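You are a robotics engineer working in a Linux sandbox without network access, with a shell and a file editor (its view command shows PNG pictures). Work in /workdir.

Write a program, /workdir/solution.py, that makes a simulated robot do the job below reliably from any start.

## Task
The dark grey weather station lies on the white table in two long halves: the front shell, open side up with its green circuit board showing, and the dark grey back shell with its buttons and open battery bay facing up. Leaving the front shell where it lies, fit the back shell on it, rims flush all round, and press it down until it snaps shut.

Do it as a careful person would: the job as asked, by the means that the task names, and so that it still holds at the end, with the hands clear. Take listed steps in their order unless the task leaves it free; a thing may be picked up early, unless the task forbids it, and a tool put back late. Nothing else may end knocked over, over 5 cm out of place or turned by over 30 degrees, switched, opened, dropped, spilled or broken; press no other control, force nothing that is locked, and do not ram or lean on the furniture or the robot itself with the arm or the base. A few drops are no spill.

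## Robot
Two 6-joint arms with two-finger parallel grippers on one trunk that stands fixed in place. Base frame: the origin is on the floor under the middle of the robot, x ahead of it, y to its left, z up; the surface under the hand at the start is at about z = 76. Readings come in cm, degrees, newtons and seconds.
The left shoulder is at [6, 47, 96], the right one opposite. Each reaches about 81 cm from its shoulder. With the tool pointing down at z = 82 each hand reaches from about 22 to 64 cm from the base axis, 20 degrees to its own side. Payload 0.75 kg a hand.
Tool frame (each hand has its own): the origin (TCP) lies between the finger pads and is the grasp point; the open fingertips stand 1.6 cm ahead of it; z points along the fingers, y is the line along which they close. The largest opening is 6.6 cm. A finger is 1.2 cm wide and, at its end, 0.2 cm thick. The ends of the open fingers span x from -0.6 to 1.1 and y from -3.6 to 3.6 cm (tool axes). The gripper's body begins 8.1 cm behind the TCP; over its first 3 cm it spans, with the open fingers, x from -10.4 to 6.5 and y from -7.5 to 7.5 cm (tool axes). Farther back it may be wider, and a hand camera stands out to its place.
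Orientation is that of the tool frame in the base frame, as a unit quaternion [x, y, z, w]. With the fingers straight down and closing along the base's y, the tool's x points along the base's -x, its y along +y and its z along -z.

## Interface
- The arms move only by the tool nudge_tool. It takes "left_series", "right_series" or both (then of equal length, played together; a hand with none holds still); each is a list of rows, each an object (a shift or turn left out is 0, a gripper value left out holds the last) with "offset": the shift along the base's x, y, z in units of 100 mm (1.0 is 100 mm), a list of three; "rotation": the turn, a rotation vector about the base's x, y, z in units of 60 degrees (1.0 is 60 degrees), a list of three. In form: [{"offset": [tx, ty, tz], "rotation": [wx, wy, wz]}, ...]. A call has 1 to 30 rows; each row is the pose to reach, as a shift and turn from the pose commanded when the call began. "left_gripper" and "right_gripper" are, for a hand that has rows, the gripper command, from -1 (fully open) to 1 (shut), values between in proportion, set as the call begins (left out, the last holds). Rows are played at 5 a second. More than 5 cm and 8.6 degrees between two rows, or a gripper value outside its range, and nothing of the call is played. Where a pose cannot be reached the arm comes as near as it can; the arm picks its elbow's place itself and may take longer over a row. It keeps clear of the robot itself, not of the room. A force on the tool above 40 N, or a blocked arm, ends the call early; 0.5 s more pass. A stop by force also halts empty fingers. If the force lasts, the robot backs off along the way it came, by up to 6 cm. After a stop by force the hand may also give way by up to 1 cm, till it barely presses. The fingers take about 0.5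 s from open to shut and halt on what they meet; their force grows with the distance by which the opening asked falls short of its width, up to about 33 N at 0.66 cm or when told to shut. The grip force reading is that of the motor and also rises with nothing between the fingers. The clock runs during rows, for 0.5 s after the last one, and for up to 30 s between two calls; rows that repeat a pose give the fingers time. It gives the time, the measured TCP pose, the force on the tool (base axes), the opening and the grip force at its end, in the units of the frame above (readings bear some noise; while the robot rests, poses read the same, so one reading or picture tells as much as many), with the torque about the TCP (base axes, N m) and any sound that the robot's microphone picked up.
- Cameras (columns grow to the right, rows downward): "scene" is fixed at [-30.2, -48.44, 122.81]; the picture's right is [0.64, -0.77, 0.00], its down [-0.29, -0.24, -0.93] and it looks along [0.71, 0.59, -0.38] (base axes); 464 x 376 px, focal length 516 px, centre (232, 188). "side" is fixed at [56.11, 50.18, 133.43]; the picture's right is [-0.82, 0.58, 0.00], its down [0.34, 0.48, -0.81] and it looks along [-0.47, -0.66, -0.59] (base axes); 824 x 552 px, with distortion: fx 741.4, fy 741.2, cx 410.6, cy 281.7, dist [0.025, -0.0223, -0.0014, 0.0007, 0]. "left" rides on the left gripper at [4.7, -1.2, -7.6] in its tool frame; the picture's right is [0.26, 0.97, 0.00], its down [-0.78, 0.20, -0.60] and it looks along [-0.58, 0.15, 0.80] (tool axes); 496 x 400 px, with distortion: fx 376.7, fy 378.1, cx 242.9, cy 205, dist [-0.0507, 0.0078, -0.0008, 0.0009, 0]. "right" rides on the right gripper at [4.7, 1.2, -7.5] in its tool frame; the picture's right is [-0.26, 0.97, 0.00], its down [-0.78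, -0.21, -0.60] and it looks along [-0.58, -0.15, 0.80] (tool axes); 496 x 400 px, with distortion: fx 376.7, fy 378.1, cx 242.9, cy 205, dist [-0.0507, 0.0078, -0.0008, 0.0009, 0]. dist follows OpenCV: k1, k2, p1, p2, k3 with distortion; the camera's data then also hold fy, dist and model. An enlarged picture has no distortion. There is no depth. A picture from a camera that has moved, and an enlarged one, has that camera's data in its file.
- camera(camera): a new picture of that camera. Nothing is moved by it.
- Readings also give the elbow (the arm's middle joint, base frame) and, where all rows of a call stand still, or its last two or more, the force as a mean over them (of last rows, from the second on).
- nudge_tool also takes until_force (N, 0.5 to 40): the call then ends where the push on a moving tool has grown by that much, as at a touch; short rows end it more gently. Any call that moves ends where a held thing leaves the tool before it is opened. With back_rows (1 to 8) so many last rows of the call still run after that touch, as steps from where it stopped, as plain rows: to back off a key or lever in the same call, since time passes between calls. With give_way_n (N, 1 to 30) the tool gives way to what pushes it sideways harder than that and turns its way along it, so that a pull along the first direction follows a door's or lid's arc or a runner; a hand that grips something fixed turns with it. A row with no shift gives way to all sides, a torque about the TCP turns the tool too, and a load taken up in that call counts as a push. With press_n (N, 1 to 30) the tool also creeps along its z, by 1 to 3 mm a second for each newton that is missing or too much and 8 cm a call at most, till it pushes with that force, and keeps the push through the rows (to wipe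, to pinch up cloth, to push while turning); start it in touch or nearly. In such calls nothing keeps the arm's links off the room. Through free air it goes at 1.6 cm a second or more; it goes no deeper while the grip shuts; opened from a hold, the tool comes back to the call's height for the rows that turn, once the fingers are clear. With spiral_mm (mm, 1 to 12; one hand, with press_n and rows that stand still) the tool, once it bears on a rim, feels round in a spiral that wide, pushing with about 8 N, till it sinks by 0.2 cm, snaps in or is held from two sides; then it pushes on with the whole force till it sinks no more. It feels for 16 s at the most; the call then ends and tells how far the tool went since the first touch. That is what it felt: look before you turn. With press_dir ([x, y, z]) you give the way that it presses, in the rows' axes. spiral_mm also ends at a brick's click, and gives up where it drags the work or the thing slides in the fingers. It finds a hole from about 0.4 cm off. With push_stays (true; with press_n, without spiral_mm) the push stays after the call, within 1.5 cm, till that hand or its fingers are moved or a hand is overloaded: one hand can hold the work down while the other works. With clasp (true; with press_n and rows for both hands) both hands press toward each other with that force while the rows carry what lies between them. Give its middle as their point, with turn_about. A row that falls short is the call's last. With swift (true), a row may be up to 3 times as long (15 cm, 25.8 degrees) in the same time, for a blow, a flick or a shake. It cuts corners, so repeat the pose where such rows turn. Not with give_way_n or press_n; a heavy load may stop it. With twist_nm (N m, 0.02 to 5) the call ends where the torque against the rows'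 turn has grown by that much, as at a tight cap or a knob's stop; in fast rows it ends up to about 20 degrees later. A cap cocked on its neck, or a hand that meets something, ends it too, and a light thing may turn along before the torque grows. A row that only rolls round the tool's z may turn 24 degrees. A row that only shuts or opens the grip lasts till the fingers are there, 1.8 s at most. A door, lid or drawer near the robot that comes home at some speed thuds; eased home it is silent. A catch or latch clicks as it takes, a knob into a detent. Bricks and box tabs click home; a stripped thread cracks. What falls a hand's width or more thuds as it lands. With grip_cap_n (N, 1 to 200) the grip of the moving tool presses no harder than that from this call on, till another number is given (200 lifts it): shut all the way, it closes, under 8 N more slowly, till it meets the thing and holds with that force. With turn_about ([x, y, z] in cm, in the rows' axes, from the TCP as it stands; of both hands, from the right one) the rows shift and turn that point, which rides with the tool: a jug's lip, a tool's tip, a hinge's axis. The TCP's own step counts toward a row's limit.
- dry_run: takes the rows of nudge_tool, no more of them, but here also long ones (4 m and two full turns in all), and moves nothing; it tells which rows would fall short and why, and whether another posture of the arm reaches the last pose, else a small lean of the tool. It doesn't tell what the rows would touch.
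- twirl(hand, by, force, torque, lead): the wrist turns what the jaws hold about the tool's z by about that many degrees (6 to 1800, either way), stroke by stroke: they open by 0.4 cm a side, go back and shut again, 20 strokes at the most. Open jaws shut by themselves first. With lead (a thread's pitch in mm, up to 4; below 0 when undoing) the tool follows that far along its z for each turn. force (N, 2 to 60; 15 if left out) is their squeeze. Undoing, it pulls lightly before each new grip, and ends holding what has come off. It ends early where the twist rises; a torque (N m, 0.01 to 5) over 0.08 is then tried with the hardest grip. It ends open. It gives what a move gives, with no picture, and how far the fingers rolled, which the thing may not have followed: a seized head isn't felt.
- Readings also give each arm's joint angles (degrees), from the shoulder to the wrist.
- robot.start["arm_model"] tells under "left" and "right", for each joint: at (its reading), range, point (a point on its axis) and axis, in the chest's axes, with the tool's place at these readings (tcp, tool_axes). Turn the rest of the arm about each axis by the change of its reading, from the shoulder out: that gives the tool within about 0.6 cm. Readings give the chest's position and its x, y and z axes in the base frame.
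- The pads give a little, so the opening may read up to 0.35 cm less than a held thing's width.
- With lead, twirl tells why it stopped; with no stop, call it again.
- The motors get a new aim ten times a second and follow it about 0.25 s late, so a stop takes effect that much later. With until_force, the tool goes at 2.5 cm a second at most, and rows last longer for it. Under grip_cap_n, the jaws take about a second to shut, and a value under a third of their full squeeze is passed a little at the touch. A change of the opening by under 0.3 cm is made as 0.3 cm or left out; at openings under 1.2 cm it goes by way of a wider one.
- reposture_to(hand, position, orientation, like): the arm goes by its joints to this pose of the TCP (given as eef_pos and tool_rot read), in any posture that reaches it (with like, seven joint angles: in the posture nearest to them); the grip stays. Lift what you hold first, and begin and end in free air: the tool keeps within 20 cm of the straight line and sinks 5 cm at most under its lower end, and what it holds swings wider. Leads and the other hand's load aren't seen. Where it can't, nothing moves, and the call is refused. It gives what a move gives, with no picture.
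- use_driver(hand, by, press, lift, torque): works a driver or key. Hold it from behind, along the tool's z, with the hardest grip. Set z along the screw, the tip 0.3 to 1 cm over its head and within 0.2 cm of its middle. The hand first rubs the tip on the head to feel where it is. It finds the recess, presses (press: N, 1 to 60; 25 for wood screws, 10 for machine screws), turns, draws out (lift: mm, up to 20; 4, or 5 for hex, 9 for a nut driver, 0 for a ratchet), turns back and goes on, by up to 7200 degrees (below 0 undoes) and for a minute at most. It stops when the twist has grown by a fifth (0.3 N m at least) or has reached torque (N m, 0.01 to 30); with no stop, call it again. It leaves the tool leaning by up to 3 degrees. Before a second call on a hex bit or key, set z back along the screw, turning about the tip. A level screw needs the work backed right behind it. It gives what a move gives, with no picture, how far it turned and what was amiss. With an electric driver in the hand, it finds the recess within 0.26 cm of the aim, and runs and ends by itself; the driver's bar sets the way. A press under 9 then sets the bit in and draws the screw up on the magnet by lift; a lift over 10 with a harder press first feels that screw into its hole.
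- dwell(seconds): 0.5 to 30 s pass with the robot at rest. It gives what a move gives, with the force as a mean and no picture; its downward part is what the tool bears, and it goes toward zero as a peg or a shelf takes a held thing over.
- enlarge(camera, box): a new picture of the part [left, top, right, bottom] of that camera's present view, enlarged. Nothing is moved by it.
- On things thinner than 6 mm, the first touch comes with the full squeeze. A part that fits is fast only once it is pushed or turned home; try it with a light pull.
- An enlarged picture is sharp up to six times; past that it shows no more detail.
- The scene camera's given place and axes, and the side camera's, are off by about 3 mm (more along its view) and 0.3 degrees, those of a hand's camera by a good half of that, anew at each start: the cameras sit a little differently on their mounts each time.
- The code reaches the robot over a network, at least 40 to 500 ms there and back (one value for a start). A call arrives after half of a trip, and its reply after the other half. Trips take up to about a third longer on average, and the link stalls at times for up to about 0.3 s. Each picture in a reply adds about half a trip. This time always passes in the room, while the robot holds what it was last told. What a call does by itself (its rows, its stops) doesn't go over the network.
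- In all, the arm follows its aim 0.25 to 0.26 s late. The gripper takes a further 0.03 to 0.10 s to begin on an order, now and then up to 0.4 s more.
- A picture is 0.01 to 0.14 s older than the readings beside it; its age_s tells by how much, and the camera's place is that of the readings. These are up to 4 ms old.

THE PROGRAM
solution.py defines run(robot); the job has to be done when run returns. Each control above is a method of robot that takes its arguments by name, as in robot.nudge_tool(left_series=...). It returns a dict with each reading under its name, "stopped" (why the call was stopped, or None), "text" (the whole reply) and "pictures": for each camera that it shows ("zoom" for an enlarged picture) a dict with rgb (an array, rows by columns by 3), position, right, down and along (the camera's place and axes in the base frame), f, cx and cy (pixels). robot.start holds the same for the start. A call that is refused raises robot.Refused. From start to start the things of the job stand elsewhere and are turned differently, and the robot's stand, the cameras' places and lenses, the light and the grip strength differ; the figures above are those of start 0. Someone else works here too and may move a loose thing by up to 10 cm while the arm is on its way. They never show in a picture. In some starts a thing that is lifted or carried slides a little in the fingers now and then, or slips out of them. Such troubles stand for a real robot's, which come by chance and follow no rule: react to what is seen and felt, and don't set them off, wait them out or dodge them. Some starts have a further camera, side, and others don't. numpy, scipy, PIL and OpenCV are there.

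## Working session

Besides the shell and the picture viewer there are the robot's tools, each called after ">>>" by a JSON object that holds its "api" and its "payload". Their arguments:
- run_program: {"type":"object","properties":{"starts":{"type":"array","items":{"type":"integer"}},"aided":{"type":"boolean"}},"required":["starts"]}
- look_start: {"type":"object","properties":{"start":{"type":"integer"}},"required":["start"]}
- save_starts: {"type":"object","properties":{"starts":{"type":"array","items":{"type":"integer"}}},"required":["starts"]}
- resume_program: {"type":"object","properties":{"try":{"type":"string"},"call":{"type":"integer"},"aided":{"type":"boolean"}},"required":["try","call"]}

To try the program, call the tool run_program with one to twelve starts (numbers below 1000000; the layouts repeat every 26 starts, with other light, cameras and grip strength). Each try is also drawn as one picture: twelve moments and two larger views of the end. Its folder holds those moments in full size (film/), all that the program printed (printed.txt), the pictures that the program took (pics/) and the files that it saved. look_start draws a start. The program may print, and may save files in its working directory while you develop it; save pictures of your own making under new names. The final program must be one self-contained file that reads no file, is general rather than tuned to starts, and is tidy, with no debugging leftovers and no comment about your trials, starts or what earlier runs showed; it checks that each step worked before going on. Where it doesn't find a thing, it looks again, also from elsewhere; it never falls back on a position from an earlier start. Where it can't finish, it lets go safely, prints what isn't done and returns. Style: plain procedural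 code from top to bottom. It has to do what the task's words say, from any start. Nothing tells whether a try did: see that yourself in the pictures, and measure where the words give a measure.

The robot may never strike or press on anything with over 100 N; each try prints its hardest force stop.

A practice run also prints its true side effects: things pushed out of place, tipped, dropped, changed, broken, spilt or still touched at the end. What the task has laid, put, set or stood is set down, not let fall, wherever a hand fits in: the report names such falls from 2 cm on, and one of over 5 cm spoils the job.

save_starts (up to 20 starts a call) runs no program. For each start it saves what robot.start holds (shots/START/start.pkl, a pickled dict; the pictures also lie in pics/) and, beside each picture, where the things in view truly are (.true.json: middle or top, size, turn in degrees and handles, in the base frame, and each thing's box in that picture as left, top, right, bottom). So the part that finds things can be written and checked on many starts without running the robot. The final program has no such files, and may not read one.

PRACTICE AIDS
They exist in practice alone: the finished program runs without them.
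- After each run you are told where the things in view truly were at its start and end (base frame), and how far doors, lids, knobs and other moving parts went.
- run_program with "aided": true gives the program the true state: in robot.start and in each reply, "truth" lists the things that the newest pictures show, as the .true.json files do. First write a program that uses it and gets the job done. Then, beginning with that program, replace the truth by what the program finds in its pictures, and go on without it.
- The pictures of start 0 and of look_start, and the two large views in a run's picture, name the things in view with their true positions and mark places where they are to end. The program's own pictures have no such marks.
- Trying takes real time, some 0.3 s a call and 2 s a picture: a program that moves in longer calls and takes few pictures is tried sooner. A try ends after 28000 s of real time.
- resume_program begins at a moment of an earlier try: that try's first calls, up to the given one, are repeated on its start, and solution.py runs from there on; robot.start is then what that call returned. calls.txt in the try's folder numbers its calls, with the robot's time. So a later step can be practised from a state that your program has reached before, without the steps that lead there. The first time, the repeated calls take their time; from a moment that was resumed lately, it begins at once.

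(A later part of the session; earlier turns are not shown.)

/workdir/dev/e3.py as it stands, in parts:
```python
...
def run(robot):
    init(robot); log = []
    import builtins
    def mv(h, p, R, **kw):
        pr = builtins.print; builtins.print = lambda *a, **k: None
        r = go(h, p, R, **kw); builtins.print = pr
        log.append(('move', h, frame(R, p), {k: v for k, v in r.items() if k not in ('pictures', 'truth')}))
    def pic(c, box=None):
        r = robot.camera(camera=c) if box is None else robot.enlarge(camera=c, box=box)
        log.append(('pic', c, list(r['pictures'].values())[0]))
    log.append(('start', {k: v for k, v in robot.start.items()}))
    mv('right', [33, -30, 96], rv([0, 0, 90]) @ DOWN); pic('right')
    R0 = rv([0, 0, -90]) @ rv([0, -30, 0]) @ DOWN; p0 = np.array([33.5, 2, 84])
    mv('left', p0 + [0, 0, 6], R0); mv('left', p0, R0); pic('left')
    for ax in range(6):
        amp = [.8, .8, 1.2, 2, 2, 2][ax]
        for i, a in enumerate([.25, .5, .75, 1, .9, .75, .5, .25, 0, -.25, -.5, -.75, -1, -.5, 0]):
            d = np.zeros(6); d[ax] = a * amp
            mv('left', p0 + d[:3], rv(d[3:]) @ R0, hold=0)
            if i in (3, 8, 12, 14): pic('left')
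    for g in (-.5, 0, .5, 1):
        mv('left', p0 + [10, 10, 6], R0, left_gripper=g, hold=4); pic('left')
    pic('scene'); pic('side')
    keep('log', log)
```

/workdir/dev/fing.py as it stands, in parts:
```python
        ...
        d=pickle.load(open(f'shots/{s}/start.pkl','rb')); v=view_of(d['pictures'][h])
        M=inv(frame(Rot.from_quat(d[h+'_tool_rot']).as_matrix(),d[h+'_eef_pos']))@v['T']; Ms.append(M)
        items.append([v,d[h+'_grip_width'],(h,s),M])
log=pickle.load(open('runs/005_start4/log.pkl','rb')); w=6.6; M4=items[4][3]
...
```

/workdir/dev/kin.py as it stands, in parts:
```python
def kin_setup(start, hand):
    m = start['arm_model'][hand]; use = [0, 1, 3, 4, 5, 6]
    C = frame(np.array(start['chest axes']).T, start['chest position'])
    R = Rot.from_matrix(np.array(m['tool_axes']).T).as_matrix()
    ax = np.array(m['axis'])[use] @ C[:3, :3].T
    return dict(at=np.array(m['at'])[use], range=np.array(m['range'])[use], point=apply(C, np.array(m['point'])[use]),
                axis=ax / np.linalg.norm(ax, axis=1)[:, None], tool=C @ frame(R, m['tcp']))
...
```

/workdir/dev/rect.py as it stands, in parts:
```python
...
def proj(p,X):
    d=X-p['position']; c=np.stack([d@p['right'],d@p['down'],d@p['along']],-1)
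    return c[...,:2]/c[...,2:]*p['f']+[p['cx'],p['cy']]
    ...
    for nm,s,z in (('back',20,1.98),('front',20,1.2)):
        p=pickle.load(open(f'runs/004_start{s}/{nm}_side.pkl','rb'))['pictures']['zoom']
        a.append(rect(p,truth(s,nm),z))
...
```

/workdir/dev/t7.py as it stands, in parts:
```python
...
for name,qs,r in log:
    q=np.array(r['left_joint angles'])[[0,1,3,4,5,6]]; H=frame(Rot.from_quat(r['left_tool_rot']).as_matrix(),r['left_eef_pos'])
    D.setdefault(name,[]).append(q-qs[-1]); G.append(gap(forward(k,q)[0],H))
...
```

View /workdir/v1.png

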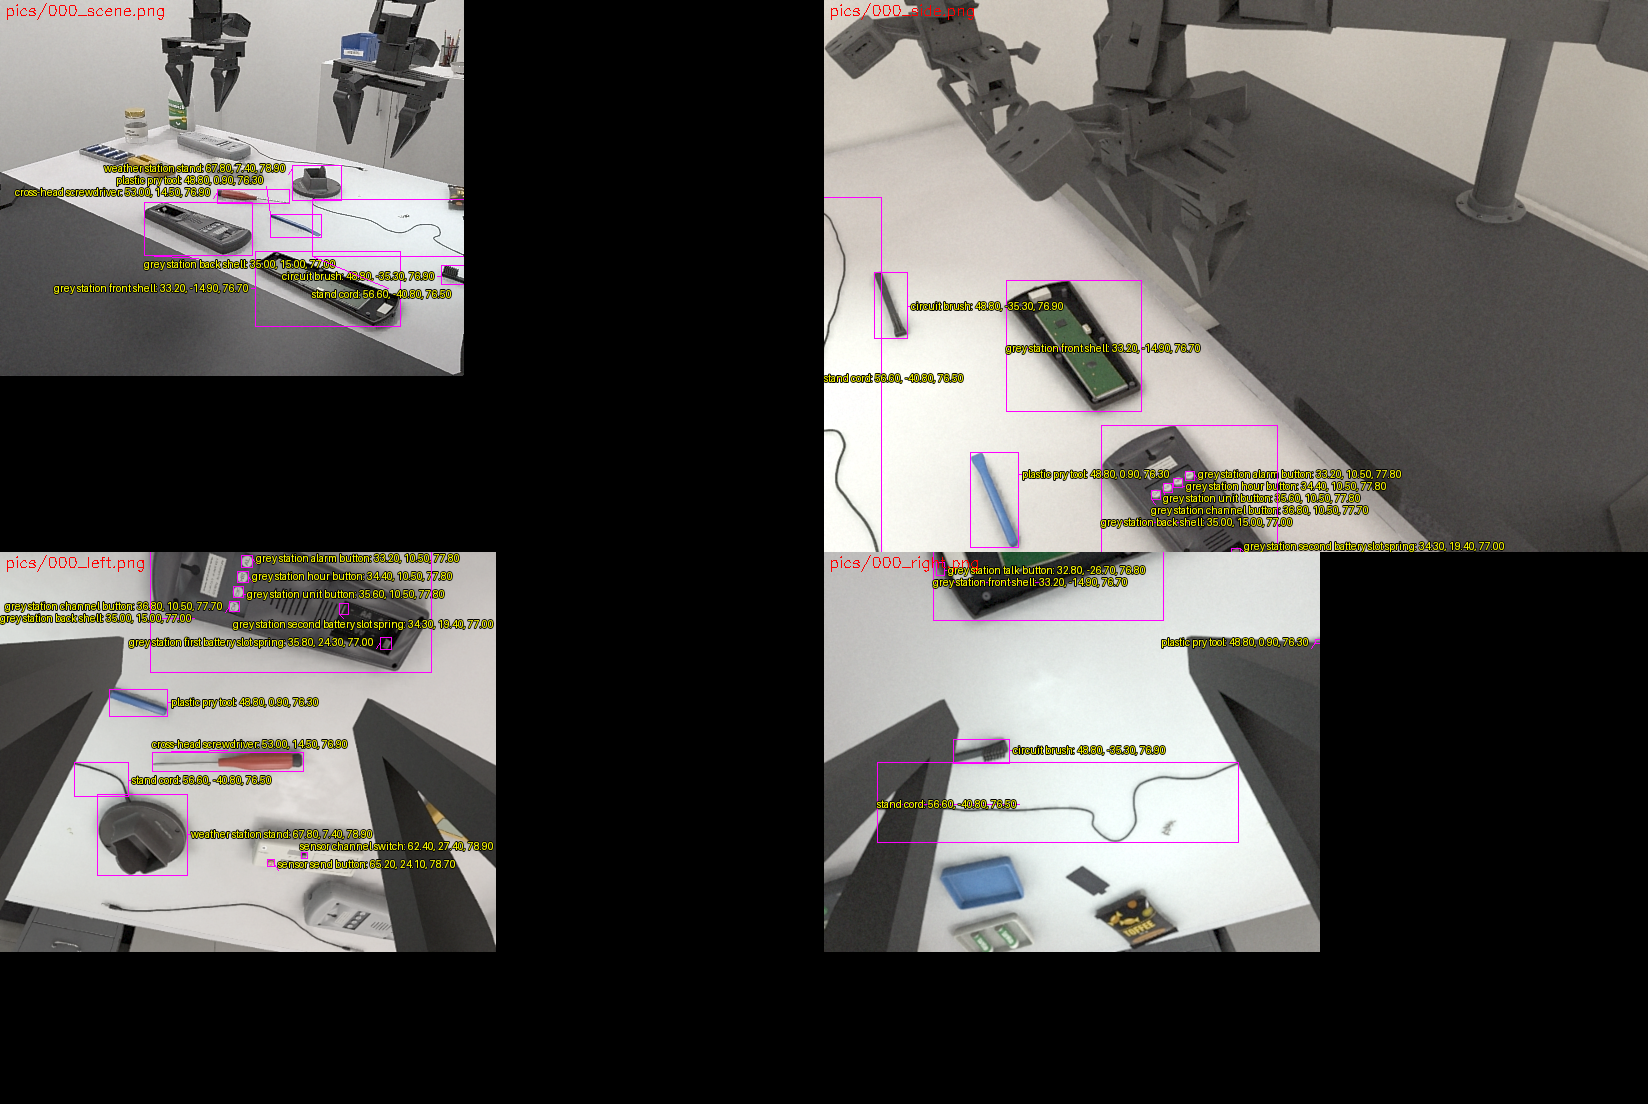

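```bash
cd /workdir; cat > dev/core.py <<'EOF'
import cv2
import numpy as np
from scipy.spatial.transform import Rotation
import pickle, time  #D

TABLE = 76.0
DOWN = np.diag([-1.0, 1.0, -1.0])
JOINTS = [0, 1, 3, 4, 5, 6]
SLACK = np.array([0.2, 1.2, 0.35, 0.2, 0.4, 0.3])
RIM = 1.19
TOP = 1.91
inv = np.linalg.inv
LOG = []  #D
def note(*a, **k):  #D
    LOG.append((a, k))  #D
    if a and isinstance(a[0], str) and not a[0].startswith('_'): print(*[np.round(x, 2).tolist() if isinstance(x, (np.ndarray, float)) else x for x in a])  #D
def dump(): pickle.dump(LOG, open('log.pkl', 'wb'))  #D


# ---------------------------------------------------------------- geometry

def turn(x=0.0, y=0.0, z=0.0):
    return Rotation.from_rotvec([x, y, z], degrees=True).as_matrix()


def frame(R=np.eye(3), p=(0, 0, 0)):
    T = np.eye(4)
    T[:3, :3], T[:3, 3] = R, p
    return T


def apply(T, points):
    return np.asarray(points, float) @ T[:3, :3].T + T[:3, 3]


def gap(A, B):
    """Shift (cm) and turn (degrees) that lead from pose A to pose B."""
    return np.r_[B[:3, 3] - A[:3, 3], Rotation.from_matrix(B[:3, :3] @ A[:3, :3].T).as_rotvec(degrees=True)]


def moved(T, d):
    """Pose T after the shift and turn d."""
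    return frame(turn(*d[3:]) @ T[:3, :3], T[:3, 3] + d[:3])


def raised(T, height):
    return frame(p=(0, 0, height)) @ T


def heading(T):
    return np.degrees(np.arctan2(T[1, 0], T[0, 0]))


# ---------------------------------------------------------------- shapes

def oblong(x0, x1, y0, y1, *heights):
    return np.array([[x, y, z] for z in heights for x in (x0, x1) for y in (y0, y1)], float)


def disc(x, y, r, *heights):
    return np.array([[x + r * np.cos(a), y + r * np.sin(a), z] for z in heights for a in np.arange(12) * np.pi / 6])


def outline(inset, z):
    a, b, t = np.radians([180, 157, 135, 114, 94]), np.radians([94, 70, 47, 24]), np.array([.8, .6, .4, .2, 0])
    half = np.r_[np.c_[-11.337 + .413 * np.cos(a), 2.495 + .413 * np.sin(a)],
                 np.c_[10.7 + .248 * np.cos(b), 3.97 + .248 * np.sin(b)],
                 np.c_[11.75 - .823 * t ** 2, 4.071 * t]]
    half = np.c_[half[:, 0] - inset * np.sign(half[:, 0]), half[:, 1] * (1 - inset / np.where(half[:, 0] < 0, 2.9, 4.2))]
    ring = np.r_[half, half[-2::-1] * [1, -1]]
    return np.c_[ring, np.full(len(ring), z)]


SCREWS = [(x, side * y) for x, y in ((-10.83, 2.18), (-2.21, 2.70), (9.22, 2.81)) for side in (-1, 1)]
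BACK = ([('dark', np.vstack([outline(0, 0)] + [outline(.51 * (1 - np.cos(a)), TOP - 1.11 * (1 - np.sin(a)))
                                               for a in np.linspace(0, np.pi / 2, 5)])),
         ('dark', oblong(-9.82, -4.03, -1.546, 1.546, TOP)),
         ('light', oblong(6.08, 7.44, -1.51, 1.51, TOP)),
         ('dark', disc(8.21, 0, .395, TOP))]
        + [('slit', np.array([[-3.52 + .4 * i, y, TOP] for y in (-.9, .9)])) for i in range(4)]
        + [('slit', np.array([[-1.1 + .55 * i, y, TOP] for y in (-.55, .55)])) for i in range(6)]
        + [('dark', disc(x, y, .26, TOP)) for x, y in SCREWS]
        + [('light', disc(4.5, y, .425, 1.75, 1.82)) for y in (-1.8, -.6, .6, 1.8)])
FRONT = ([('dark', np.r_[outline(0, RIM), outline(0, .55)]),
          ('sunk', np.r_[oblong(-10.13, 7.23, -1.857, 1.857, .665), oblong(-10.23, 7.22, -1.92, 1.92, .27)]),
          ('sunk', oblong(9.82, 11.11, -1.2, 1.2, .23, 1.075)),
          ('sunk', oblong(.1, 1.29, -2.3, -1.76, .69, 1.15))]
         + [('sunk', disc(x, y, .29, 1.18)) for x, y in SCREWS])


def fingers(width, reach=-2.4):
    tip = np.array([[-.168, 0, 1.557], [.827, 0, 1.557], [.827, .178, 1.557], [-.168, .03, 1.557]])
    root = np.array([[-1.566, 0, -2.4], [1.606, 0, -2.4], [1.606, 1.956, -2.4], [-1.566, .38, -2.4]])
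    finger = np.r_[tip, tip + (root - tip) * (1.557 - reach) / 3.957] + [0, width / 2, 0]
    return [('dark', finger), ('dark', finger * [1, -1, 1])]


# ---------------------------------------------------------------- fitting a shape to a picture

def view_of(picture):
    axes = Rotation.from_matrix(np.array([picture['right'], picture['down'], picture['along']], float).T).as_matrix()
    gray = cv2.cvtColor(np.ascontiguousarray(picture['rgb']), cv2.COLOR_RGB2GRAY).astype(np.float32)
    return dict(pose=frame(axes, picture['position']), gray=cv2.GaussianBlur(gray, (0, 0), 0.7),
                hidden=np.zeros(gray.shape, np.uint8), dist=np.array(picture.get('dist', np.zeros(5)), float),
                rgb=picture['rgb'],  #D
                focal=np.array([picture['f'], picture.get('fy', picture['f'])]),
                centre=np.array([picture['cx'], picture['cy']]) - 0.5)


def project(view, points):
    depth = np.maximum(points[..., 2], 0.5)
    x, y = points[..., 0] / depth, points[..., 1] / depth
    k1, k2, p1, p2, k3 = view['dist']
    r2 = np.minimum(x * x + y * y, 1.5)
    k = 1 + r2 * (k1 + r2 * (k2 + r2 * k3))
    return np.stack([x * k + 2 * p1 * x * y + p2 * (r2 + 2 * x * x),
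                     y * k + p1 * (r2 + 2 * y * y) + 2 * p2 * x * y], -1) * view['focal'] + view['centre']


def sample(image, pixels, outside=0):
    return cv2.remap(image, pixels.astype(np.float32), None, cv2.INTER_LINEAR, borderValue=outside)


def hide(view, shape, T, margin):
    for _, points in shape:
        hull = cv2.convexHull(np.clip(project(view, apply(T, points)), -5000, 5000).astype(np.int32))
        cv2.fillConvexPoly(view['hidden'], hull, 255)
        cv2.polylines(view['hidden'], [hull], True, 255, 2 * margin)


def edge_points(view, shape, T):
    """Points on the edges that the shape shows in pose T, their normals in the picture and their contrast."""
    eye, rows = inv(T)[:3, 3], []
    for kind, points in shape:
        pixels = project(view, apply(T, points))
        a = np.array([0]) if kind == 'slit' else cv2.convexHull(pixels.astype(np.float32), returnPoints=False).ravel()
        b = np.array([1]) if kind == 'slit' else np.roll(a, -1)
        along = pixels[b] - pixels[a]
        length = np.hypot(*along.T) + 1e-9
        ends = np.r_[0, np.cumsum(length)]
        count = int(np.clip(ends[-1] / 4, 2, 400))
        at = (np.arange(count) + .5) * ends[-1] / count
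        side = np.searchsorted(ends, at) - 1
        share = ((at - ends[side]) / length[side])[:, None]
        spots = points[a[side]] * (1 - share) + points[b[side]] * share
        normals = along[side, ::-1] * [1, -1] / length[side, None]
        row = np.c_[spots, normals, np.full(count, {'dark': 1, 'slit': 0}.get(kind, -1))]
        if kind == 'sunk':
            x, y, _ = (spots + (RIM + .2 - spots[:, 2:]) / (eye[2] - spots[:, 2:]) * (eye - spots)).T
            row = row[(np.abs(y) < 3.4 + 0.062 * x) & (np.abs(x) < 11.4)]
        rows.append(row)
    rows = np.vstack(rows)
    pixels = project(view, apply(T, rows[:, :3]))
    inside = (pixels > 4).all(1) & (pixels < np.array(view['gray'].shape[::-1]) - 5).all(1)
    shown = inside & (sample(view['hidden'], pixels[None])[0] == 0)
    return rows[shown, :3], rows[shown, 3:5], rows[shown, 5:], shown.mean()


def find_edges(view, pixels, normals, contrast, reach):
    """The nearest fitting edge along each normal, and how clear it is."""
    steps = np.arange(-2 * reach - 2, 2 * reach + 3) / 2
    line = pixels[:, None] + steps[:, None] * normals[:, None]
    gray = sum(sample(view['gray'], line + k * normals[:, None, ::-1] * [1, -1], np.nan) for k in (-1, 0, 1)) / 3
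    slope = np.nan_to_num(np.where(contrast == 0, gray[:, 4:] + gray[:, :-4] - 2 * gray[:, 2:-2],
                                   (gray[:, 3:-1] - gray[:, 1:-3]) * contrast))
    before, here, after, steps = slope[:, :-2], slope[:, 1:-1], slope[:, 2:], steps[3:-3]
    merit = (here >= after) * (here > before) * np.sqrt(np.maximum(here, 0)) * np.exp(-0.5 * (steps / reach) ** 2)
    best = np.arange(len(merit)), merit.argmax(1)
    shift = steps[best[1]] + 0.25 * (before - after)[best] / np.minimum((before - 2 * here + after)[best], -1e-6)
    weight = (merit[best] > 0) * np.clip((here[best] - 2) / 8, 0, 1)
    return pixels + np.where(weight > 0, shift, 0)[:, None] * normals, weight


def fit(view, shape, T, reaches, freedom=(1, 1, 1, .05, .05, .05)):
    """Pull the pose T (camera axes) onto the picture's edges. Gives the pose, the share of edges met and the share in view."""
    for reach in reaches:
        spots, normals, contrast, shown = edge_points(view, shape, T)
        if len(spots) < 20:
            return T, 0.0, 0.0
        edges, weight = find_edges(view, project(view, apply(T, spots)), normals, contrast, reach)
        for tolerance, power in ((.5, 1), (.5, 1), (.2, 1), (.2, 2)):
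            points, scaled = apply(T, spots), normals * view['focal']
            miss = ((edges - project(view, points)) * normals).sum(1)
            pull = np.c_[scaled, -(scaled * points[:, :2]).sum(1) / points[:, 2]] / points[:, 2:] @ T[:3, :3]
            J = np.c_[pull, np.cross(spots, pull)]
            trust = weight / (1 + (miss / (reach * tolerance)) ** 2) ** power
            d = np.linalg.solve(J.T * trust @ J + np.diag((reach / np.array(freedom)) ** 2), J.T @ (trust * miss))
            T = T @ frame(turn(*np.degrees(d[3:])), d[:3])
    miss = ((edges - project(view, apply(T, spots))) * normals).sum(1)
    return T, np.mean((weight > 0.2) & (np.abs(miss) < 1)), shown


# ---------------------------------------------------------------- arms

def reading(reply, hand):
    return frame(Rotation.from_quat(reply[hand + '_tool_rot']).as_matrix(), reply[hand + '_eef_pos'])


def new_arm(robot, hand):
    start, model = robot.start, robot.start['arm_model'][hand]
    chest = frame(np.array(start['chest axes']).T, start['chest position'])
    axes = np.array(model['axis'])[JOINTS] @ chest[:3, :3].T
    arm = dict(robot=robot, hand=hand, at=np.array(model['at'])[JOINTS], range=np.array(model['range'])[JOINTS],
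               points=apply(chest, np.array(model['point'])[JOINTS]), axes=axes / np.linalg.norm(axes, axis=1)[:, None],
               tool=chest @ frame(Rotation.from_matrix(np.array(model['tool_axes']).T).as_matrix(), model['tcp']),
               aim=reading(start, hand), twist=np.eye(3),
               mount=inv(reading(start, hand)) @ view_of(start['pictures'][hand])['pose'])
    arm['given mount'] = arm['mount']
    take_readings(arm, start)
    return arm


def take_readings(arm, reply):
    hand = arm['hand']
    arm.update(read=reading(reply, hand), joints=np.array(reply[hand + '_joint angles'])[JOINTS],
               width=reply[hand + '_grip_width'], force=np.array(reply[hand + '_force']))


def forward(arm, joints):
    """Tool pose at these joint angles, and its change per degree of each joint."""
    T, points, axes = np.eye(4), [], []
    for point, axis, angle in zip(arm['points'], arm['axes'], joints - arm['at']):
        points.append(apply(T, point))
        axes.append(T[:3, :3] @ axis)
        R = turn(*axis * angle)
        T = T @ frame(R, point - R @ point)
    T = T @ arm['tool']
    return T, np.r_[np.radians(np.cross(axes, T[:3, 3] - np.array(points))).T, np.array(axes).T]


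def solve(arm, T):
    """Joint angles for the tool pose T, or None if it is out of reach."""
    joints = arm['joints']
    for _ in range(60):
        pose, J = forward(arm, joints)
        error = gap(pose, T)
        if np.abs(error).max() < 1e-3:
            return joints
        d = np.linalg.solve(J.T @ J + 1e-4 * np.eye(6), J.T @ error)
        joints = np.clip(joints + d * min(1, 15 / np.abs(d).max()), *arm['range'].T)
    return None


def play(arm, poses, grip=None, **options):
    hand = arm['hand']
    steps = [gap(arm['aim'], T) for T in poses]
    options[hand + '_series'] = [dict(offset=(d[:3] / 10).tolist(), rotation=(d[3:] / 60).tolist()) for d in steps]
    if grip is not None:
        options[hand + '_gripper'] = grip
    reply = arm['robot'].nudge_tool(**options)
    arm['aim'] = poses[-1]
    take_readings(arm, reply)
    note('_play', hand, poses, grip, {k: v for k, v in reply.items() if k != 'pictures'})  #D
    if reply['stopped']: note('STOP', hand, reply['stopped'])  #D
    return reply


def travel(arm, T, pace=2.5, **options):
    """Straight to the aim T."""
    start = arm['aim']
    d = gap(start, T)
    count = int(np.ceil(max(np.linalg.norm(d[:3]) / pace, np.linalg.norm(d[3:]) / (2.8 * pace), 1)))
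    poses = [moved(start, d * i / count) for i in range(1, count + 1)] + [T]
    for i in range(0, len(poses), 30):
        reply = play(arm, poses[i:i + 30], **options)
    return reply


def true_pose(arm):
    return frame(arm['twist'] @ arm['read'][:3, :3], arm['read'][:3, 3])


def as_read(arm, T):
    return frame(arm['twist'].T @ T[:3, :3], T[:3, 3])


def look(arm):
    view = view_of(arm['robot'].camera(camera=arm['hand'])['pictures'][arm['hand']])
    arm['read'] = view['pose'] @ inv(arm['given mount'])
    view['pose'] = true_pose(arm) @ arm['mount']
    hide(view, fingers(arm['width'], -6), inv(arm['mount']), 8)
    return view
EOF
cat > dev/dr.py <<'EOF'
import sys,pickle; sys.path.insert(0,'/workdir/dev')
from core import *
np.set_printoptions(precision=2,suppress=True,linewidth=200)
def draw(v,shape,T,sc=1.5,g=.6,im=None):
    if im is None:
        im=(255*(v['rgb'][:,:,::-1]/255.)**g).astype(np.uint8); im[v['hidden']>0,0]=160
        im=cv2.resize(im,None,fx=sc,fy=sc,interpolation=cv2.INTER_CUBIC)
    if shape is None: return im
    sp,n,c,sh=edge_points(v,shape,T)
    if len(sp)==0: return im
    u=project(v,apply(T,sp)); e,w=find_edges(v,u,n,c,2); r=((e-u)*n).sum(1)
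    for uu,ww,rr in zip(u,w,r):
        cv2.circle(im,tuple(np.round(((uu+.5)*sc-.5)*8).astype(int)),7,(0,255,0) if ww>.2 and abs(rr)<1 else (0,0,255),-1,cv2.LINE_AA,3)
    return im
def mont(ims,cols,out='/workdir/v1.png'):
    H=max(i.shape[0] for i in ims);W=max(i.shape[1] for i in ims)
    ims=[np.pad(i,((0,H-i.shape[0]),(0,W-i.shape[1]),(0,0))) for i in ims]
    while len(ims)%cols: ims.append(ims[0]*0)
    cv2.imwrite(out,np.vstack([np.hstack(ims[i:i+cols]) for i in range(0,len(ims),cols)]))
def label(im,t):
    cv2.putText(im,t,(5,15),0,0.5,(0,0,255),1,cv2.LINE_AA); return im
def load(run): return pickle.load(open(f'/workdir/runs/{run}/log.pkl','rb'))
EOF
cat > dev/t8.py <<'EOF'
from dr import *
from rect import truth
import time
ims=[]
for s in (0,3,4,14,20,21):
    d=pickle.load(open(f'/workdir/shots/{s}/start.pkl','rb'))
    v=view_of(d['pictures']['left']); M=inv(reading(d,'left'))@v['pose']
    t=time.time()
    T,sc,sh=fit(v,fingers(6.6,-1.5),inv(M),(14,10,6,4,3,2,2),(.5,.5,.5,1e-5,1e-5,1e-5))
    print(s,sc,sh,inv(T)[:3,3],M[:3,3],time.time()-t)
    hide(v,fingers(6.6,-6),T,8)
    ims.append(draw(v,None,T,1))
mont(ims,3)
EOF
cd dev; python t8.py
```

```text
0 0.4354066985645933 0.9587155963302753 [ 4.64 -1.27 -7.63] [ 4.66 -1.13 -7.59] 0.009961605072021484
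3 0.3744075829383886 0.9461883408071748 [ 4.52 -1.26 -7.52] [ 4.77 -1.44 -7.63] 0.009519815444946289
4 0.40476190476190477 1.0 [ 4.77 -1.4  -7.81] [ 4.84 -1.17 -7.63] 0.009325742721557617
14 0.38164251207729466 0.8808510638297873 [ 4.5  -1.13 -7.13] [ 4.84 -1.21 -7.61] 0.009372711181640625
20 0.4251207729468599 0.9672897196261683 [ 4.88 -1.35 -7.61] [ 4.54 -1.13 -7.65] 0.009461641311645508
21 0.4225352112676056 1.0 [ 4.77 -1.49 -7.64] [ 4.58 -1.22 -7.62] 0.009454727172851562
```

View /workdir/v1.png

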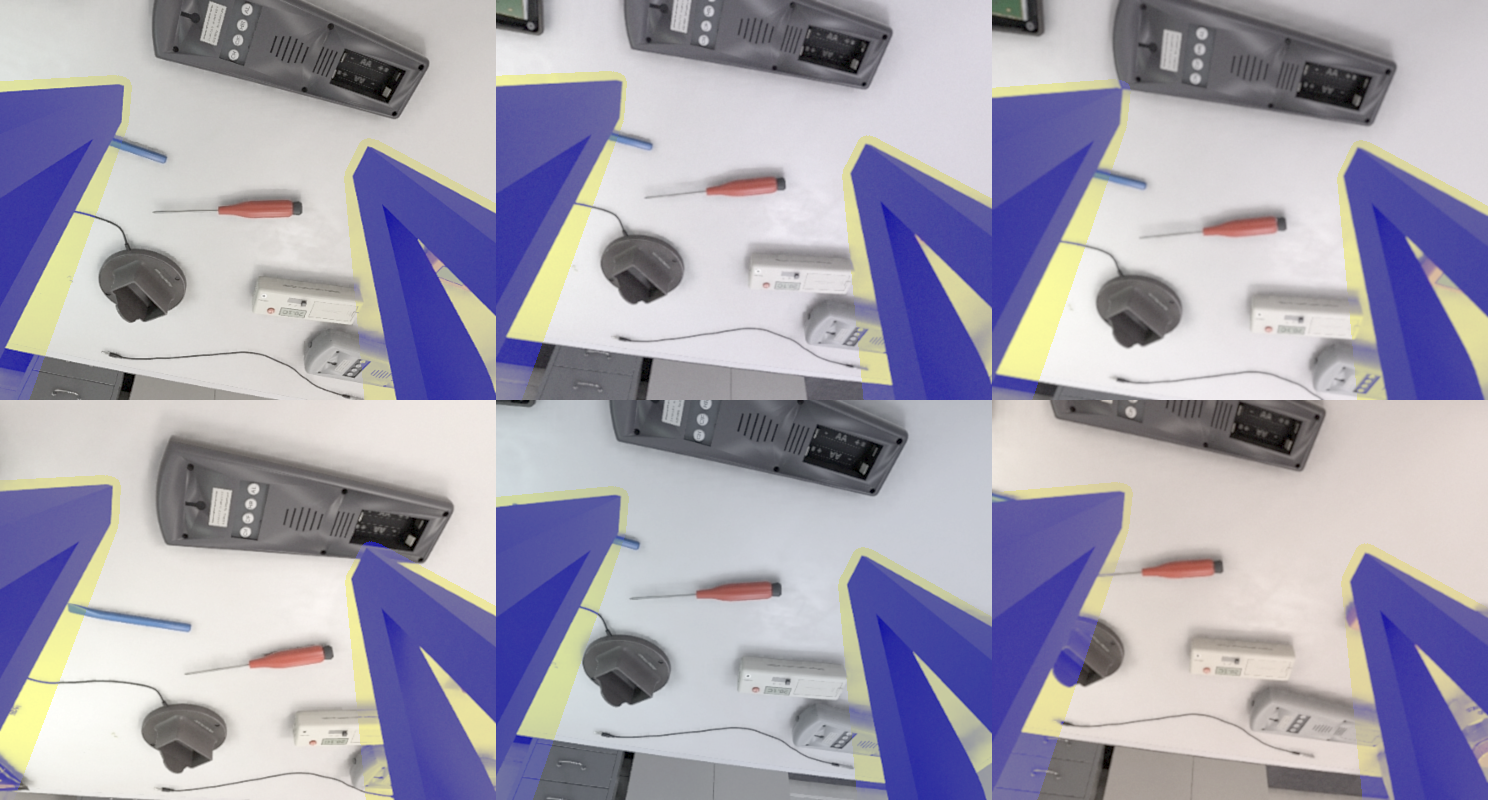

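```bash
cd /workdir/dev; python - <<'EOF'
s=open('core.py').read()
a=s.index('def fingers'); b=s.index('# ---------------------------------------------------------------- fitting')
s=s[:a]+'''def fingers(width):
    tip = np.array([[-.168, 0, 1.557], [.827, 0, 1.557], [.827, .178, 1.557]])
    waist = np.array([[-1.566, .38, -2.4], [1.606, 0, -2.4], [1.606, 1.956, -2.4]])
    finger = np.r_[tip, 2 * waist - tip] + [0, width / 2, 0]
    return [('finger', finger), ('finger', finger * [1, -1, 1])]


'''+s[b:]
s=s.replace("{'dark': 1, 'slit': 0}.get(kind, -1))]","{'dark': 1, 'finger': 1, 'slit': 0}.get(kind, -1))]")
s=s.replace("        if kind == 'sunk':\n","        if kind == 'finger':\n            row = row[spots[:, 2] > -1.5]\n        if kind == 'sunk':\n")
s=s.replace("fingers(arm['width'], -6)","fingers(arm['width'])")
open('core.py','w').write(s)
EOF
sed -i 's/fingers(6.6,-1.5)/fingers(6.6)/; s/fingers(6.6,-6)/fingers(6.6)/; s/for s in (0,3,4,14,20,21)/for s in range(26)/; s/^mont.*/mont(ims[12:18],3)/' t8.py; python t8.py | cut -c1-80
```

```text
0 1.0 0.9757281553398058 [ 4.65 -1.27 -7.67] [ 4.66 -1.13 -7.59] 0.0104174613952
1 0.6683168316831684 0.9805825242718447 [ 4.7  -1.31 -7.61] [ 4.49 -1.25 -7.64] 
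2 1.0 0.966183574879227 [ 4.73 -1.11 -7.83] [ 4.69 -1.4  -7.63] 0.00987935066223
3 0.9950248756218906 0.9804878048780488 [ 4.57 -1.3  -7.69] [ 4.77 -1.44 -7.63] 
4 1.0 1.0 [ 4.81 -1.39 -7.93] [ 4.84 -1.17 -7.63] 0.009804964065551758
5 0.9481865284974094 0.9507389162561576 [ 4.54 -1.12 -7.55] [ 4.81 -1.41 -7.65] 
6 1.0 0.9711538461538461 [ 4.74 -1.17 -7.75] [ 4.9  -1.33 -7.64] 0.0099072456359
7 1.0 0.9556650246305419 [ 4.56 -1.28 -7.43] [ 4.53 -1.3  -7.61] 0.0098388195037
8 0.945 0.966183574879227 [ 4.68 -1.09 -7.76] [ 4.62 -1.37 -7.64] 0.010144233703
9 0.5389221556886228 0.8564102564102564 [ 4.52 -1.35 -6.66] [ 4.62 -1.44 -7.65] 
10 0.93 0.975609756097561 [ 4.64 -1.35 -7.56] [ 4.68 -1.07 -7.65] 0.009754896163
11 0.8214285714285714 0.9560975609756097 [ 4.66 -1.02 -7.73] [ 4.54 -1.22 -7.64]
12 0.3258426966292135 0.898989898989899 [ 4.46 -1.18 -7.04] [ 4.82 -1.32 -7.61] 
13 1.0 0.9356435643564357 [ 4.46 -1.17 -7.41] [ 4.83 -1.32 -7.62] 0.009880304336
14 0.893048128342246 0.9303482587064676 [ 4.56 -1.1  -7.29] [ 4.84 -1.21 -7.61] 
15 0.3258426966292135 0.898989898989899 [ 4.55 -1.23 -6.99] [ 4.89 -1.21 -7.62] 
16 0.8669950738916257 0.9854368932038835 [ 4.63 -1.44 -7.57] [ 4.55 -1.15 -7.63]
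17 0.8275862068965517 0.9806763285024155 [ 4.61 -1.24 -7.8 ] [ 4.9  -1.22 -7.6 ]
18 1.0 0.9854368932038835 [ 4.85 -1.22 -7.83] [ 4.58 -1.18 -7.61] 0.009741067886
19 1.0 0.9759615384615384 [ 4.89 -1.27 -7.59] [ 4.7  -1.05 -7.64] 0.009711742401
20 0.9950980392156863 0.9807692307692307 [ 4.89 -1.34 -7.61] [ 4.54 -1.13 -7.65]
21 0.9665071770334929 1.0 [ 4.78 -1.49 -7.65] [ 4.58 -1.22 -7.62] 0.009984254837
22 1.0 0.9660194174757282 [ 4.78 -1.26 -7.48] [ 4.67 -1.08 -7.6 ] 0.009725332260
23 0.9947643979057592 0.9455445544554455 [ 4.55 -1.3  -7.31] [ 4.81 -1.18 -7.61]
24 0.9900990099009901 0.9758454106280193 [ 4.85 -1.23 -7.69] [ 4.53 -1.17 -7.63]
25 0.9024390243902439 0.9855769230769231 [ 4.77 -1.31 -7.76] [ 4.61 -1.11 -7.62]
```

```bash
cd /workdir/dev; python - <<'EOF'
import pickle,numpy as np,sys
from core import *
np.set_printoptions(precision=2,suppress=True,linewidth=200)
d=pickle.load(open('/workdir/runs/003_start0/l1.pkl','rb')); print({k:v for k,v in d['pictures']['left'].items() if k!='rgb'})
st,log=pickle.load(open('/workdir/runs/007_start4/log.pkl','rb'))
class R: start=st
arm=new_arm(R,'left')
for name,qs,r in log[::5]:
    take_readings(arm,r); q=solve(arm,arm['read'])
    print(name,'o',qs[-1]-q,'ik-joints',q-arm['joints'],arm['force'])
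print(log[0][2]['text'])
EOF
```

```text
{'position': array([ 32.72,  13.92, 105.62]), 'right': array([-0.23,  0.97,  0.11]), 'down': array([0.97, 0.22, 0.14]), 'along': array([ 0.11,  0.14, -0.98]), 'f': 376.7, 'cx': 242.9, 'cy': 205.0, 'fy': 378.1, 'dist': array([-0.05,  0.01, -0.  ,  0.  ,  0.  ]), 'model': 'radial', 'age_s': 0.113}
fast o [ 0.3   0.37 -0.24 -1.35 -2.14  0.78] ik-joints [ 0.06  0.03 -0.01 -0.03  0.02  0.11] [-11.   13.6   3.2]
fast o [ 0.22  0.44 -0.66 -1.32 -1.76  0.81] ik-joints [ 0.05 -0.03  0.05  0.06 -0.02  0.11] [-10.9  14.8   3.1]
fast o [ 0.57 -0.01 -0.09 -1.56 -2.15  1.06] ik-joints [ 0.04 -0.08  0.05  0.06  0.04 -0.02] [-11.8  14.6   3.3]
slow o [ 0.37  0.12 -0.13 -1.32 -2.06  1.04] ik-joints [-0.01 -0.02 -0.01  0.04  0.04 -0.05] [-11.   14.2   3.9]
slow o [ 0.25  0.22 -0.55 -1.56 -1.53  1.28] ik-joints [-0.06 -0.07  0.07  0.15 -0.06 -0.26] [-11.6  13.8   3.8]
dither o [ 0.54 -0.63 -0.12 -1.22 -0.9   1.2 ] ik-joints [ 0.03  0.02  0.08  0.04 -0.03 -0.01] [ 4.9 -6.1 -0.3]
dither o [ 0.49 -0.91 -0.16 -1.26 -1.14  1.23] ik-joints [ 0.01 -0.02  0.03 -0.03  0.    0.12] [ 7.1 -9.1 -2.4]
dither o [ 0.58 -1.15 -0.04 -1.45 -1.04  1.41] ik-joints [ 0.05 -0.01  0.07  0.12 -0.18 -0.03] [ 7.8 -9.6 -3.5]
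buzz o [ 0.43 -1.04  0.29 -1.45 -1.59  1.17] ik-joints [ 0.04 -0.06  0.07  0.07 -0.03  0.02] [ 2.  -3.7 -0.7]
buzz o [ 0.53 -1.15 -0.16 -1.2  -1.34  1.02] ik-joints [ 0.03 -0.06  0.07  0.04 -0.06 -0.07] [-2.5  3.  -2.9]
ease o [ 0.39  0.21 -0.3  -1.41 -1.76  1.03] ik-joints [ 0.07 -0.02 -0.05 -0.17  0.03  0.26] [-7.6 10.8  2.7]
ease o [ 0.39  0.32 -0.44 -1.42 -1.61  1.33] ik-joints [ 0.06 -0.03  0.01 -0.12  0.06  0.09] [-8.4 11.   3.2]
still o [ 0.27  0.15 -0.19 -1.35 -1.84  0.84] ik-joints [ 0.05  0.02 -0.08 -0.17  0.01  0.15] [-10.   11.3   4.3]
still o [ 0.38  0.07 -0.07 -1.49 -1.57  1.01] ik-joints [ 0.04 -0.1   0.1  -0.03 -0.15  0.08] [-6.1  6.8  3.1]
t: 9.0
left_eef_pos: [35.43, -1.66, 84.16]
left_tool_rot: [0.684, 0.683, -0.194, 0.168]
left_force: [-11.0, 13.6, 3.2]
left_ft_torque: [0.17, 0.38, -0.13]
left_grip_width: 6.6
left_gripper_force: 0.1
left_joint angles: [52.1, 37.4, 0.0, 81.9, 29.9, 41.7, -57.3]
left_elbow: [20.09, 28.92, 116.21]
right_eef_pos: [33.01, -35.01, 99.67]
right_tool_rot: [0.0, 1.0, -0.002, -0.006]
right_force: [9.8, 4.5, 1.4]
right_ft_torque: [-0.14, 0.22, -0.03]
right_grip_width: 6.6
right_gripper_force: 0.0
right_joint angles: [23.9, -10.1, 0.0, 113.4, 0.1, 77.4, 23.8]
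right_elbow: [6.58, -46.7, 126.61]
left joints allow a turn about the tool's z of: [110.0, -230.0]
chest position: [0.01, 0.01, 95.99]
chest axes: [[1.0, 0.0, 0.0], [0.0, 1.0, 0.0], [0.0, 0.0, 1.0]]
```

```bash
cd /workdir/dev; python - <<'EOF'
s=open('core.py').read()
s=s.replace("aim=reading(start, hand), twist=np.eye(3),","aim=reading(start, hand), twist=np.eye(3), lag=np.array([-SLACK, SLACK]) / 2,")
s=s.replace('''def solve(arm, T):
    """Joint angles for the tool pose T, or None if it is out of reach."""
    joints = arm['joints']
''','''def solve(arm, T, near=None):
    """Joint angles for the tool pose T, or None if it is out of reach."""
    joints = arm['joints'] if near is None else near
''')
a=s.index('def true_pose')
s=s[:a]+'''def glide(arm, T, pace=2.0, gain=1.0, **options):
    """Bring the reading straight to T. Each joint's aim leads by the lag that it last showed in that direction."""
    d = gap(arm['read'], T)
    count = int(np.ceil(max(np.linalg.norm(d[:3]) / pace, np.linalg.norm(d[3:]) / (2.5 * pace), 2)))
    path = [solve(arm, arm['read'])]
    for i in range(1, count + 1):
        path.append(solve(arm, moved(arm['read'], gain * d * i / count), path[-1]))
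    lead, aims = solve(arm, arm['aim']) - path[0], []
    for before, after in zip(path, path[1:]):
        way = np.sign(after - before) * (np.abs(after - before) > 0.06 / count)
        lead = np.where(way == 0, lead, np.where(way > 0, arm['lag'][1], arm['lag'][0]))
        aims += [after + lead] if aims else [before + lead, after + lead]
    poses = [forward(arm, joints)[0] for joints in aims + aims[-1:]]
    for i in range(0, len(poses), 30):
        reply = play(arm, poses[i:i + 30], **options)
    reached = solve(arm, arm['read'])
    lag, went = aims[-1] - reached, reached - path[0]
    side, moving = (way > 0).astype(int), (way != 0) & (np.abs(went) > 0.1)
    change = np.where(moving, lag - arm['lag'][side, range(6)], 0)
    arm['lag'] += np.where(np.abs(went) > 4, change, change * (side == np.array([[0], [1]])))
    arm['lag'] = np.array([np.minimum(arm['lag'][0], lag), np.maximum(arm['lag'][1], lag)])
    note('_glide', path[-1] - path[0], went, lag, arm['lag'].copy(), gap(arm['read'], T))  #D
    return reply


'''+s[a:]
open('core.py','w').write(s)
EOF
cat > e5.py <<'EOF'
def run(robot):
    L=new_arm(robot,'left'); Rr=new_arm(robot,'right')
    travel(Rr,frame(DOWN,[33,-35,100]))
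    rng=np.random.default_rng(0)
    try:
        for p in ([36,26,84],[36,-2,84]):
            T0=frame(turn(z=-90)@turn(y=-25)@DOWN,p)
            glide(L,T0)
            for k in range(8):
                T=moved(T0,rng.uniform(-1,1,6)*[.3,.3,.3,1,1,1]); out=[]
                for i in range(6):
                    glide(L,T,gain=1 if i==0 else .8)
                    e=gap(L['read'],T); out.append(f'{np.linalg.norm(e[:3]):.2f}/{np.linalg.norm(e[3:]):.2f}')
                print(' '.join(out))
            note('lag',L['lag'])
    finally: dump()
EOF
cat core.py e5.py > ../solution.py
```

```text
(no output)
```

>>> {"api": "run_program", "payload": {"starts": [4], "aided": true}}

```text
start 4: the program ran to its end; ended at 158 s after 99 calls; force stops 0; side effects: none; picture: runs/008_start4/film.png
truly, at the start (base frame, cm): grey station front shell middle [33.5, -14.3, 76.7], turned -89.0 degrees; grey station alarm button middle [33.2, 10.5, 77.8], slid to -0.0 (shut 0.0, open 0.1); grey station hour button middle [34.4, 10.5, 77.8], slid to -0.0 (shut 0.0, open 0.1); grey station unit button middle [35.6, 10.5, 77.8], slid to -0.0 (shut 0.0, open 0.1); grey station back shell middle [35.0, 15.0, 77.0], turned -90.0 degrees; grey station channel button middle [36.8, 10.5, 77.7], slid to -0.0 (shut 0.0, open 0.1); grey station second battery slot spring middle [34.3, 19.4, 77.0], slid to -0.0 (shut 0.0, open 0.2); grey station first battery slot spring middle [35.8, 24.3, 77.0], slid to -0.0 (shut 0.0, open 0.2); grey station talk button middle [33.6, -26.2, 76.8], slid to -0.0 (shut 0.0, open 0.1); cross-head screwdriver middle [53.0, 14.5, 76.9], turned -70.0 degrees; plastic pry tool middle [48.8, 0.9, 76.3], turned -94.0 degrees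; circuit brush middle [48.8, -35.3, 76.9], turned 86.0 degrees; stand cord middle [56.6, -40.8, 76.5]; sensor channel switch middle [62.4, 27.4, 78.9], slid to 0.0 (shut 0.0, open 1.6); sensor send button middle [65.2, 24.1, 78.7], slid to -0.0 (shut 0.0, open 0.1); tester button middle [50.4, 43.4, 78.4], slid to -0.0 (shut 0.0, open 0.1)
truly, at the end (base frame, cm): grey station front shell middle [33.5, -14.3, 76.7], turned -89.0 degrees; grey station channel button middle [36.8, 10.5, 77.7], slid to -0.0 (shut 0.0, open 0.1); grey station unit button middle [35.6, 10.5, 77.8], slid to -0.0 (shut 0.0, open 0.1); grey station hour button middle [34.4, 10.5, 77.8], slid to -0.0 (shut 0.0, open 0.1); grey station alarm button middle [33.2, 10.5, 77.8], slid to -0.0 (shut 0.0, open 0.1); plastic pry tool middle [48.8, 0.9, 76.3], turned -94.0 degrees; grey station back shell middle [35.0, 15.0, 77.0], turned -90.0 degrees; grey station second battery slot spring middle [34.3, 19.4, 77.0], slid to -0.0 (shut 0.0, open 0.2); grey station talk button middle [33.6, -26.2, 76.8], slid to -0.0 (shut 0.0, open 0.1); cross-head screwdriver middle [53.0, 14.5, 76.9], turned -70.0 degrees; grey station first battery slot spring middle [35.8, 24.3, 77.0], slid to -0.0 (shut 0.0, open 0.2); circuit brush middle [48.8, -35.3, 76.9], turned 86.0 degrees; weather station stand middle [67.8, 7.4, 78.9], turned -134.0 degrees; stand cord middle [56.6, -40.8, 76.5]; charger second slot spring middle [61.8, -49.7, 78.3], slid to -0.0 (shut 0.0, open 0.2); sensor send button middle [65.2, 24.1, 78.7], slid to -0.0 (shut 0.0, open 0.1)
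truly, parts that move: grey station alarm button slides from 0 (shut) to 1 (open) mm: -0 at the start, -0 to -0 on the way, -0 at the end; grey station hour button slides from 0 (shut) to 1 (open) mm: -0 at the start, -0 to -0 on the way, -0 at the end; grey station unit button slides from 0 (shut) to 1 (open) mm: -0 at the start, -0 to -0 on the way, -0 at the end; grey station channel button slides from 0 (shut) to 1 (open) mm: -0 at the start, -0 to -0 on the way, -0 at the end; grey station second battery slot spring slides from 0 (shut) to 2 (open) mm: -0 at the start, -0 to -0 on the way, -0 at the end; grey station first battery slot spring slides from 0 (shut) to 2 (open) mm: -0 at the start, -0 to -0 on the way, -0 at the end; grey station talk button slides from 0 (shut) to 1 (open) mm: -0 at the start, -0 to -0 on the way, -0 at the end; sensor channel switch slides from 0 (shut) to 16 (open) mm: 0 at the start, 0 to 0 on the way, 0 at the end
0.07/0.15 0.14/0.26 0.19/0.50 0.11/0.14 0.08/0.36 0.04/0.36
0.45/0.40 0.10/0.23 0.07/0.40 0.08/0.13 0.12/0.16 0.09/0.22
0.16/0.45 0.20/0.36 0.11/0.10 0.19/0.35 0.15/0.28 0.12/0.57
0.17/0.13 0.14/0.39 0.12/0.41 0.18/0.50 0.23/0.14 0.13/0.26
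0.17/0.48 0.20/0.49 0.07/0.46 0.25/0.31 0.07/0.26 0.07/0.32
0.10/0.53 0.16/0.74 0.15/0.68 0.05/0.31 0.11/0.22 0.15/0.21
0.17/0.69 0.08/0.38 0.15/0.19 0.16/0.52 0.17/0.21 0.13/0.58
0.14/0.41 0.10/0.15 0.09/0.20 0.07/0.05 0.09/0.12 0.20/0.68
lag [[0.38, -1.03, 0.27, 0.2, -2.42, 0.03], [0.61, 0.63, 0.7, 0.2, -2.3, 0.03]]
0.46/0.47 0.36/0.87 0.28/0.65 0.08/0.21 0.14/0.14 0.21/0.32
0.14/0.18 0.08/0.23 0.09/0.23 0.05/0.49 0.26/0.57 0.22/0.36
0.12/0.17 0.19/0.37 0.14/0.09 0.16/0.02 0.20/0.36 0.21/0.21
0.16/0.37 0.11/0.34 0.50/0.84 0.06/0.21 0.08/0.15 0.04/0.15
0.45/0.49 0.04/0.38 0.13/0.37 0.10/0.18 0.17/0.27 0.16/0.35
0.55/0.92 0.08/0.37 0.09/0.25 0.16/0.10 0.28/0.33 0.14/0.30
0.13/0.37 0.22/0.35 0.05/0.37 0.16/0.59 0.10/0.29 0.09/0.29
0.28/0.29 0.19/0.52 0.05/0.21 0.08/0.18 0.16/0.29 0.17/0.10
lag [[0.49, -2.14, -0.66, -1.56, -1.3, 1.2], [0.64, 0.28, 0.43, -1.42, -0.85, 1.46]]
```

```bash
cd /workdir/dev; cat > t9.py <<'EOF'
from dr import *
class R: start=pickle.load(open('/workdir/shots/4/start.pkl','rb'))
arm=new_arm(R,'left'); log=load('008_start4')
rows=[]
for a,k in log:
    if a[0]=='_play' and a[1]=='left':
        r=a[4]; take_readings(arm,r); q=solve(arm,arm['read']); qa=solve(arm,a[2][-1]); T,J=forward(arm,q)
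        Jm=np.r_[np.degrees(J[:3])/100,J[3:]]
        tau=Jm.T@np.r_[r['left_force'],r['left_ft_torque']]
        rows.append(np.r_[qa,q,tau,arm['joints']])
rows=np.array(rows)
for j in (1,3,4,5):
    print('joint',j); X=rows[52:76]
    print('aim ',X[:,j]-X[0,6+j]); print('read',X[:,6+j]-X[0,6+j]); print('jnt ',X[:,18+j]-X[0,6+j]); print('tau ',X[:,12+j])
EOF
python t9.py
```

```text
joint 1
aim  [-2.14 -2.26 -2.35 -2.46  0.84  1.1   1.18  1.24 -1.59  1.07  1.2  -1.19 -1.4  -1.52  0.94  0.99 -2.5  -2.67 -0.13 -2.5  -2.64 -2.74 -0.   -0.02]
read [ 0.   -0.02 -0.01 -0.11  0.41  0.63  0.66  0.81  0.28  0.51  0.87  0.9   0.79  0.52  0.57  0.97 -0.25 -0.61 -0.34 -0.29 -0.33 -0.45 -0.2  -0.09]
jnt  [ 0.11  0.01 -0.09 -0.09  0.41  0.71  0.71  0.81  0.21  0.51  0.91  0.91  0.81  0.61  0.61  0.91 -0.19 -0.59 -0.29 -0.29 -0.39 -0.49 -0.19 -0.09]
tau  [ 4.32  4.45  1.72  1.8   1.18  1.91  0.78  1.34  0.34 -0.52 -2.36  1.    0.25  0.14 -0.22  1.26  0.51  0.16 -0.78  2.98  0.62  0.31  0.72  1.78]
joint 3
aim  [-1.46 -1.61 -1.46 -1.55 -4.48 -4.64 -4.78 -4.89 -4.38 -4.19 -4.16 -3.98 -4.02 -4.16 -4.24 -4.   -1.74 -2.19 -2.67 -2.3  -2.08 -1.84 -3.22 -3.31]
read [ 0.   -0.38 -0.08 -0.05 -2.77 -2.8  -2.85 -3.61 -3.2  -2.69 -2.89 -2.6  -2.49 -2.55 -2.97 -2.97 -0.14 -0.12 -1.17 -0.99 -1.02 -1.   -1.61 -1.97]
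jnt  [ 0.08 -0.32 -0.02 -0.02 -2.82 -2.92 -2.92 -3.52 -3.22 -2.82 -2.82 -2.42 -2.42 -2.42 -2.82 -2.92 -0.12 -0.12 -1.12 -1.02 -0.92 -0.92 -1.52 -1.92]
tau  [-0.52 -0.46 -0.07  0.01 -0.37 -0.38 -0.2  -0.14  0.39 -0.12  0.11  0.09  0.26  0.47 -0.28 -0.37  0.29  0.3   0.01 -0.25  0.15  0.2  -0.29 -0.28]
joint 4
aim  [-1.78 -2.19 -2.32 -2.47 -1.69 -1.29 -1.02 -0.85 -2.09 -1.38 -2.8  -2.87 -3.16 -2.48 -2.28 -2.31 -4.03 -4.06 -3.37 -3.99 -4.21 -4.38 -2.82 -2.5 ]
read [ 0.   -0.34 -0.33 -0.56 -0.77 -0.6  -0.49  0.16 -0.78 -0.41 -1.39 -1.13 -1.64 -1.73 -1.45 -1.07 -2.48 -2.61 -2.15 -2.24 -2.3  -2.36 -2.01 -1.13]
jnt  [ 0.15 -0.35 -0.45 -0.55 -0.65 -0.45 -0.35  0.15 -0.85 -0.45 -1.35 -1.15 -1.55 -1.55 -1.35 -1.25 -2.45 -2.55 -2.25 -2.35 -2.45 -2.55 -2.05 -1.05]
tau  [ 0.82  0.6  -1.88 -2.03  3.32  3.4   2.19  3.1  -3.37  2.08  0.11 -2.79 -3.51 -3.76  1.91  3.03 -3.41 -3.68  1.03 -0.73 -3.21 -3.53  2.93  3.41]
joint 5
aim  [1.17 1.38 1.22 1.28 3.65 3.8  4.02 4.17 3.62 3.42 4.61 4.43 4.41 4.49 4.67 4.42 2.91 3.27 3.67 3.4  3.21 2.98 4.48 3.75]
read [0.   0.45 0.18 0.14 2.33 2.24 2.32 2.85 2.76 2.3  3.51 3.32 3.18 3.06 3.4  3.46 1.48 1.44 2.14 2.18 2.24 2.22 3.14 2.95]
jnt  [-0.16  0.34  0.14  0.04  2.34  2.34  2.34  2.74  2.74  2.44  3.34  3.14  3.04  2.94  3.24  3.54  1.34  1.34  2.14  2.24  2.14  2.14  3.04  2.94]
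tau  [-0.04 -0.05  0.01 -0.03  0.05  0.01  0.01  0.03 -0.02 -0.02  0.02 -0.01  0.02  0.07  0.03 -0.05 -0.02 -0.02  0.07 -0.03  0.01 -0.01  0.04  0.03]
```

```bash
cd /workdir/dev; python - <<'EOF'
s=open('core.py').read()
s=s.replace('''    poses = [forward(arm, joints)[0] for joints in aims + aims[-1:]]
''','''    eased = [aims[-1] + (np.arange(6) == 1) * (arm['lag'][:, 1].mean() + wiggle - lead[1]) for wiggle in (0.4, -0.1)]
    poses = [forward(arm, joints)[0] for joints in aims + aims[-1:] * 2 + eased]
''')
open('core.py','w').write(s)
EOF
cat core.py e5.py > ../solution.py
```

```text
(no output)
```

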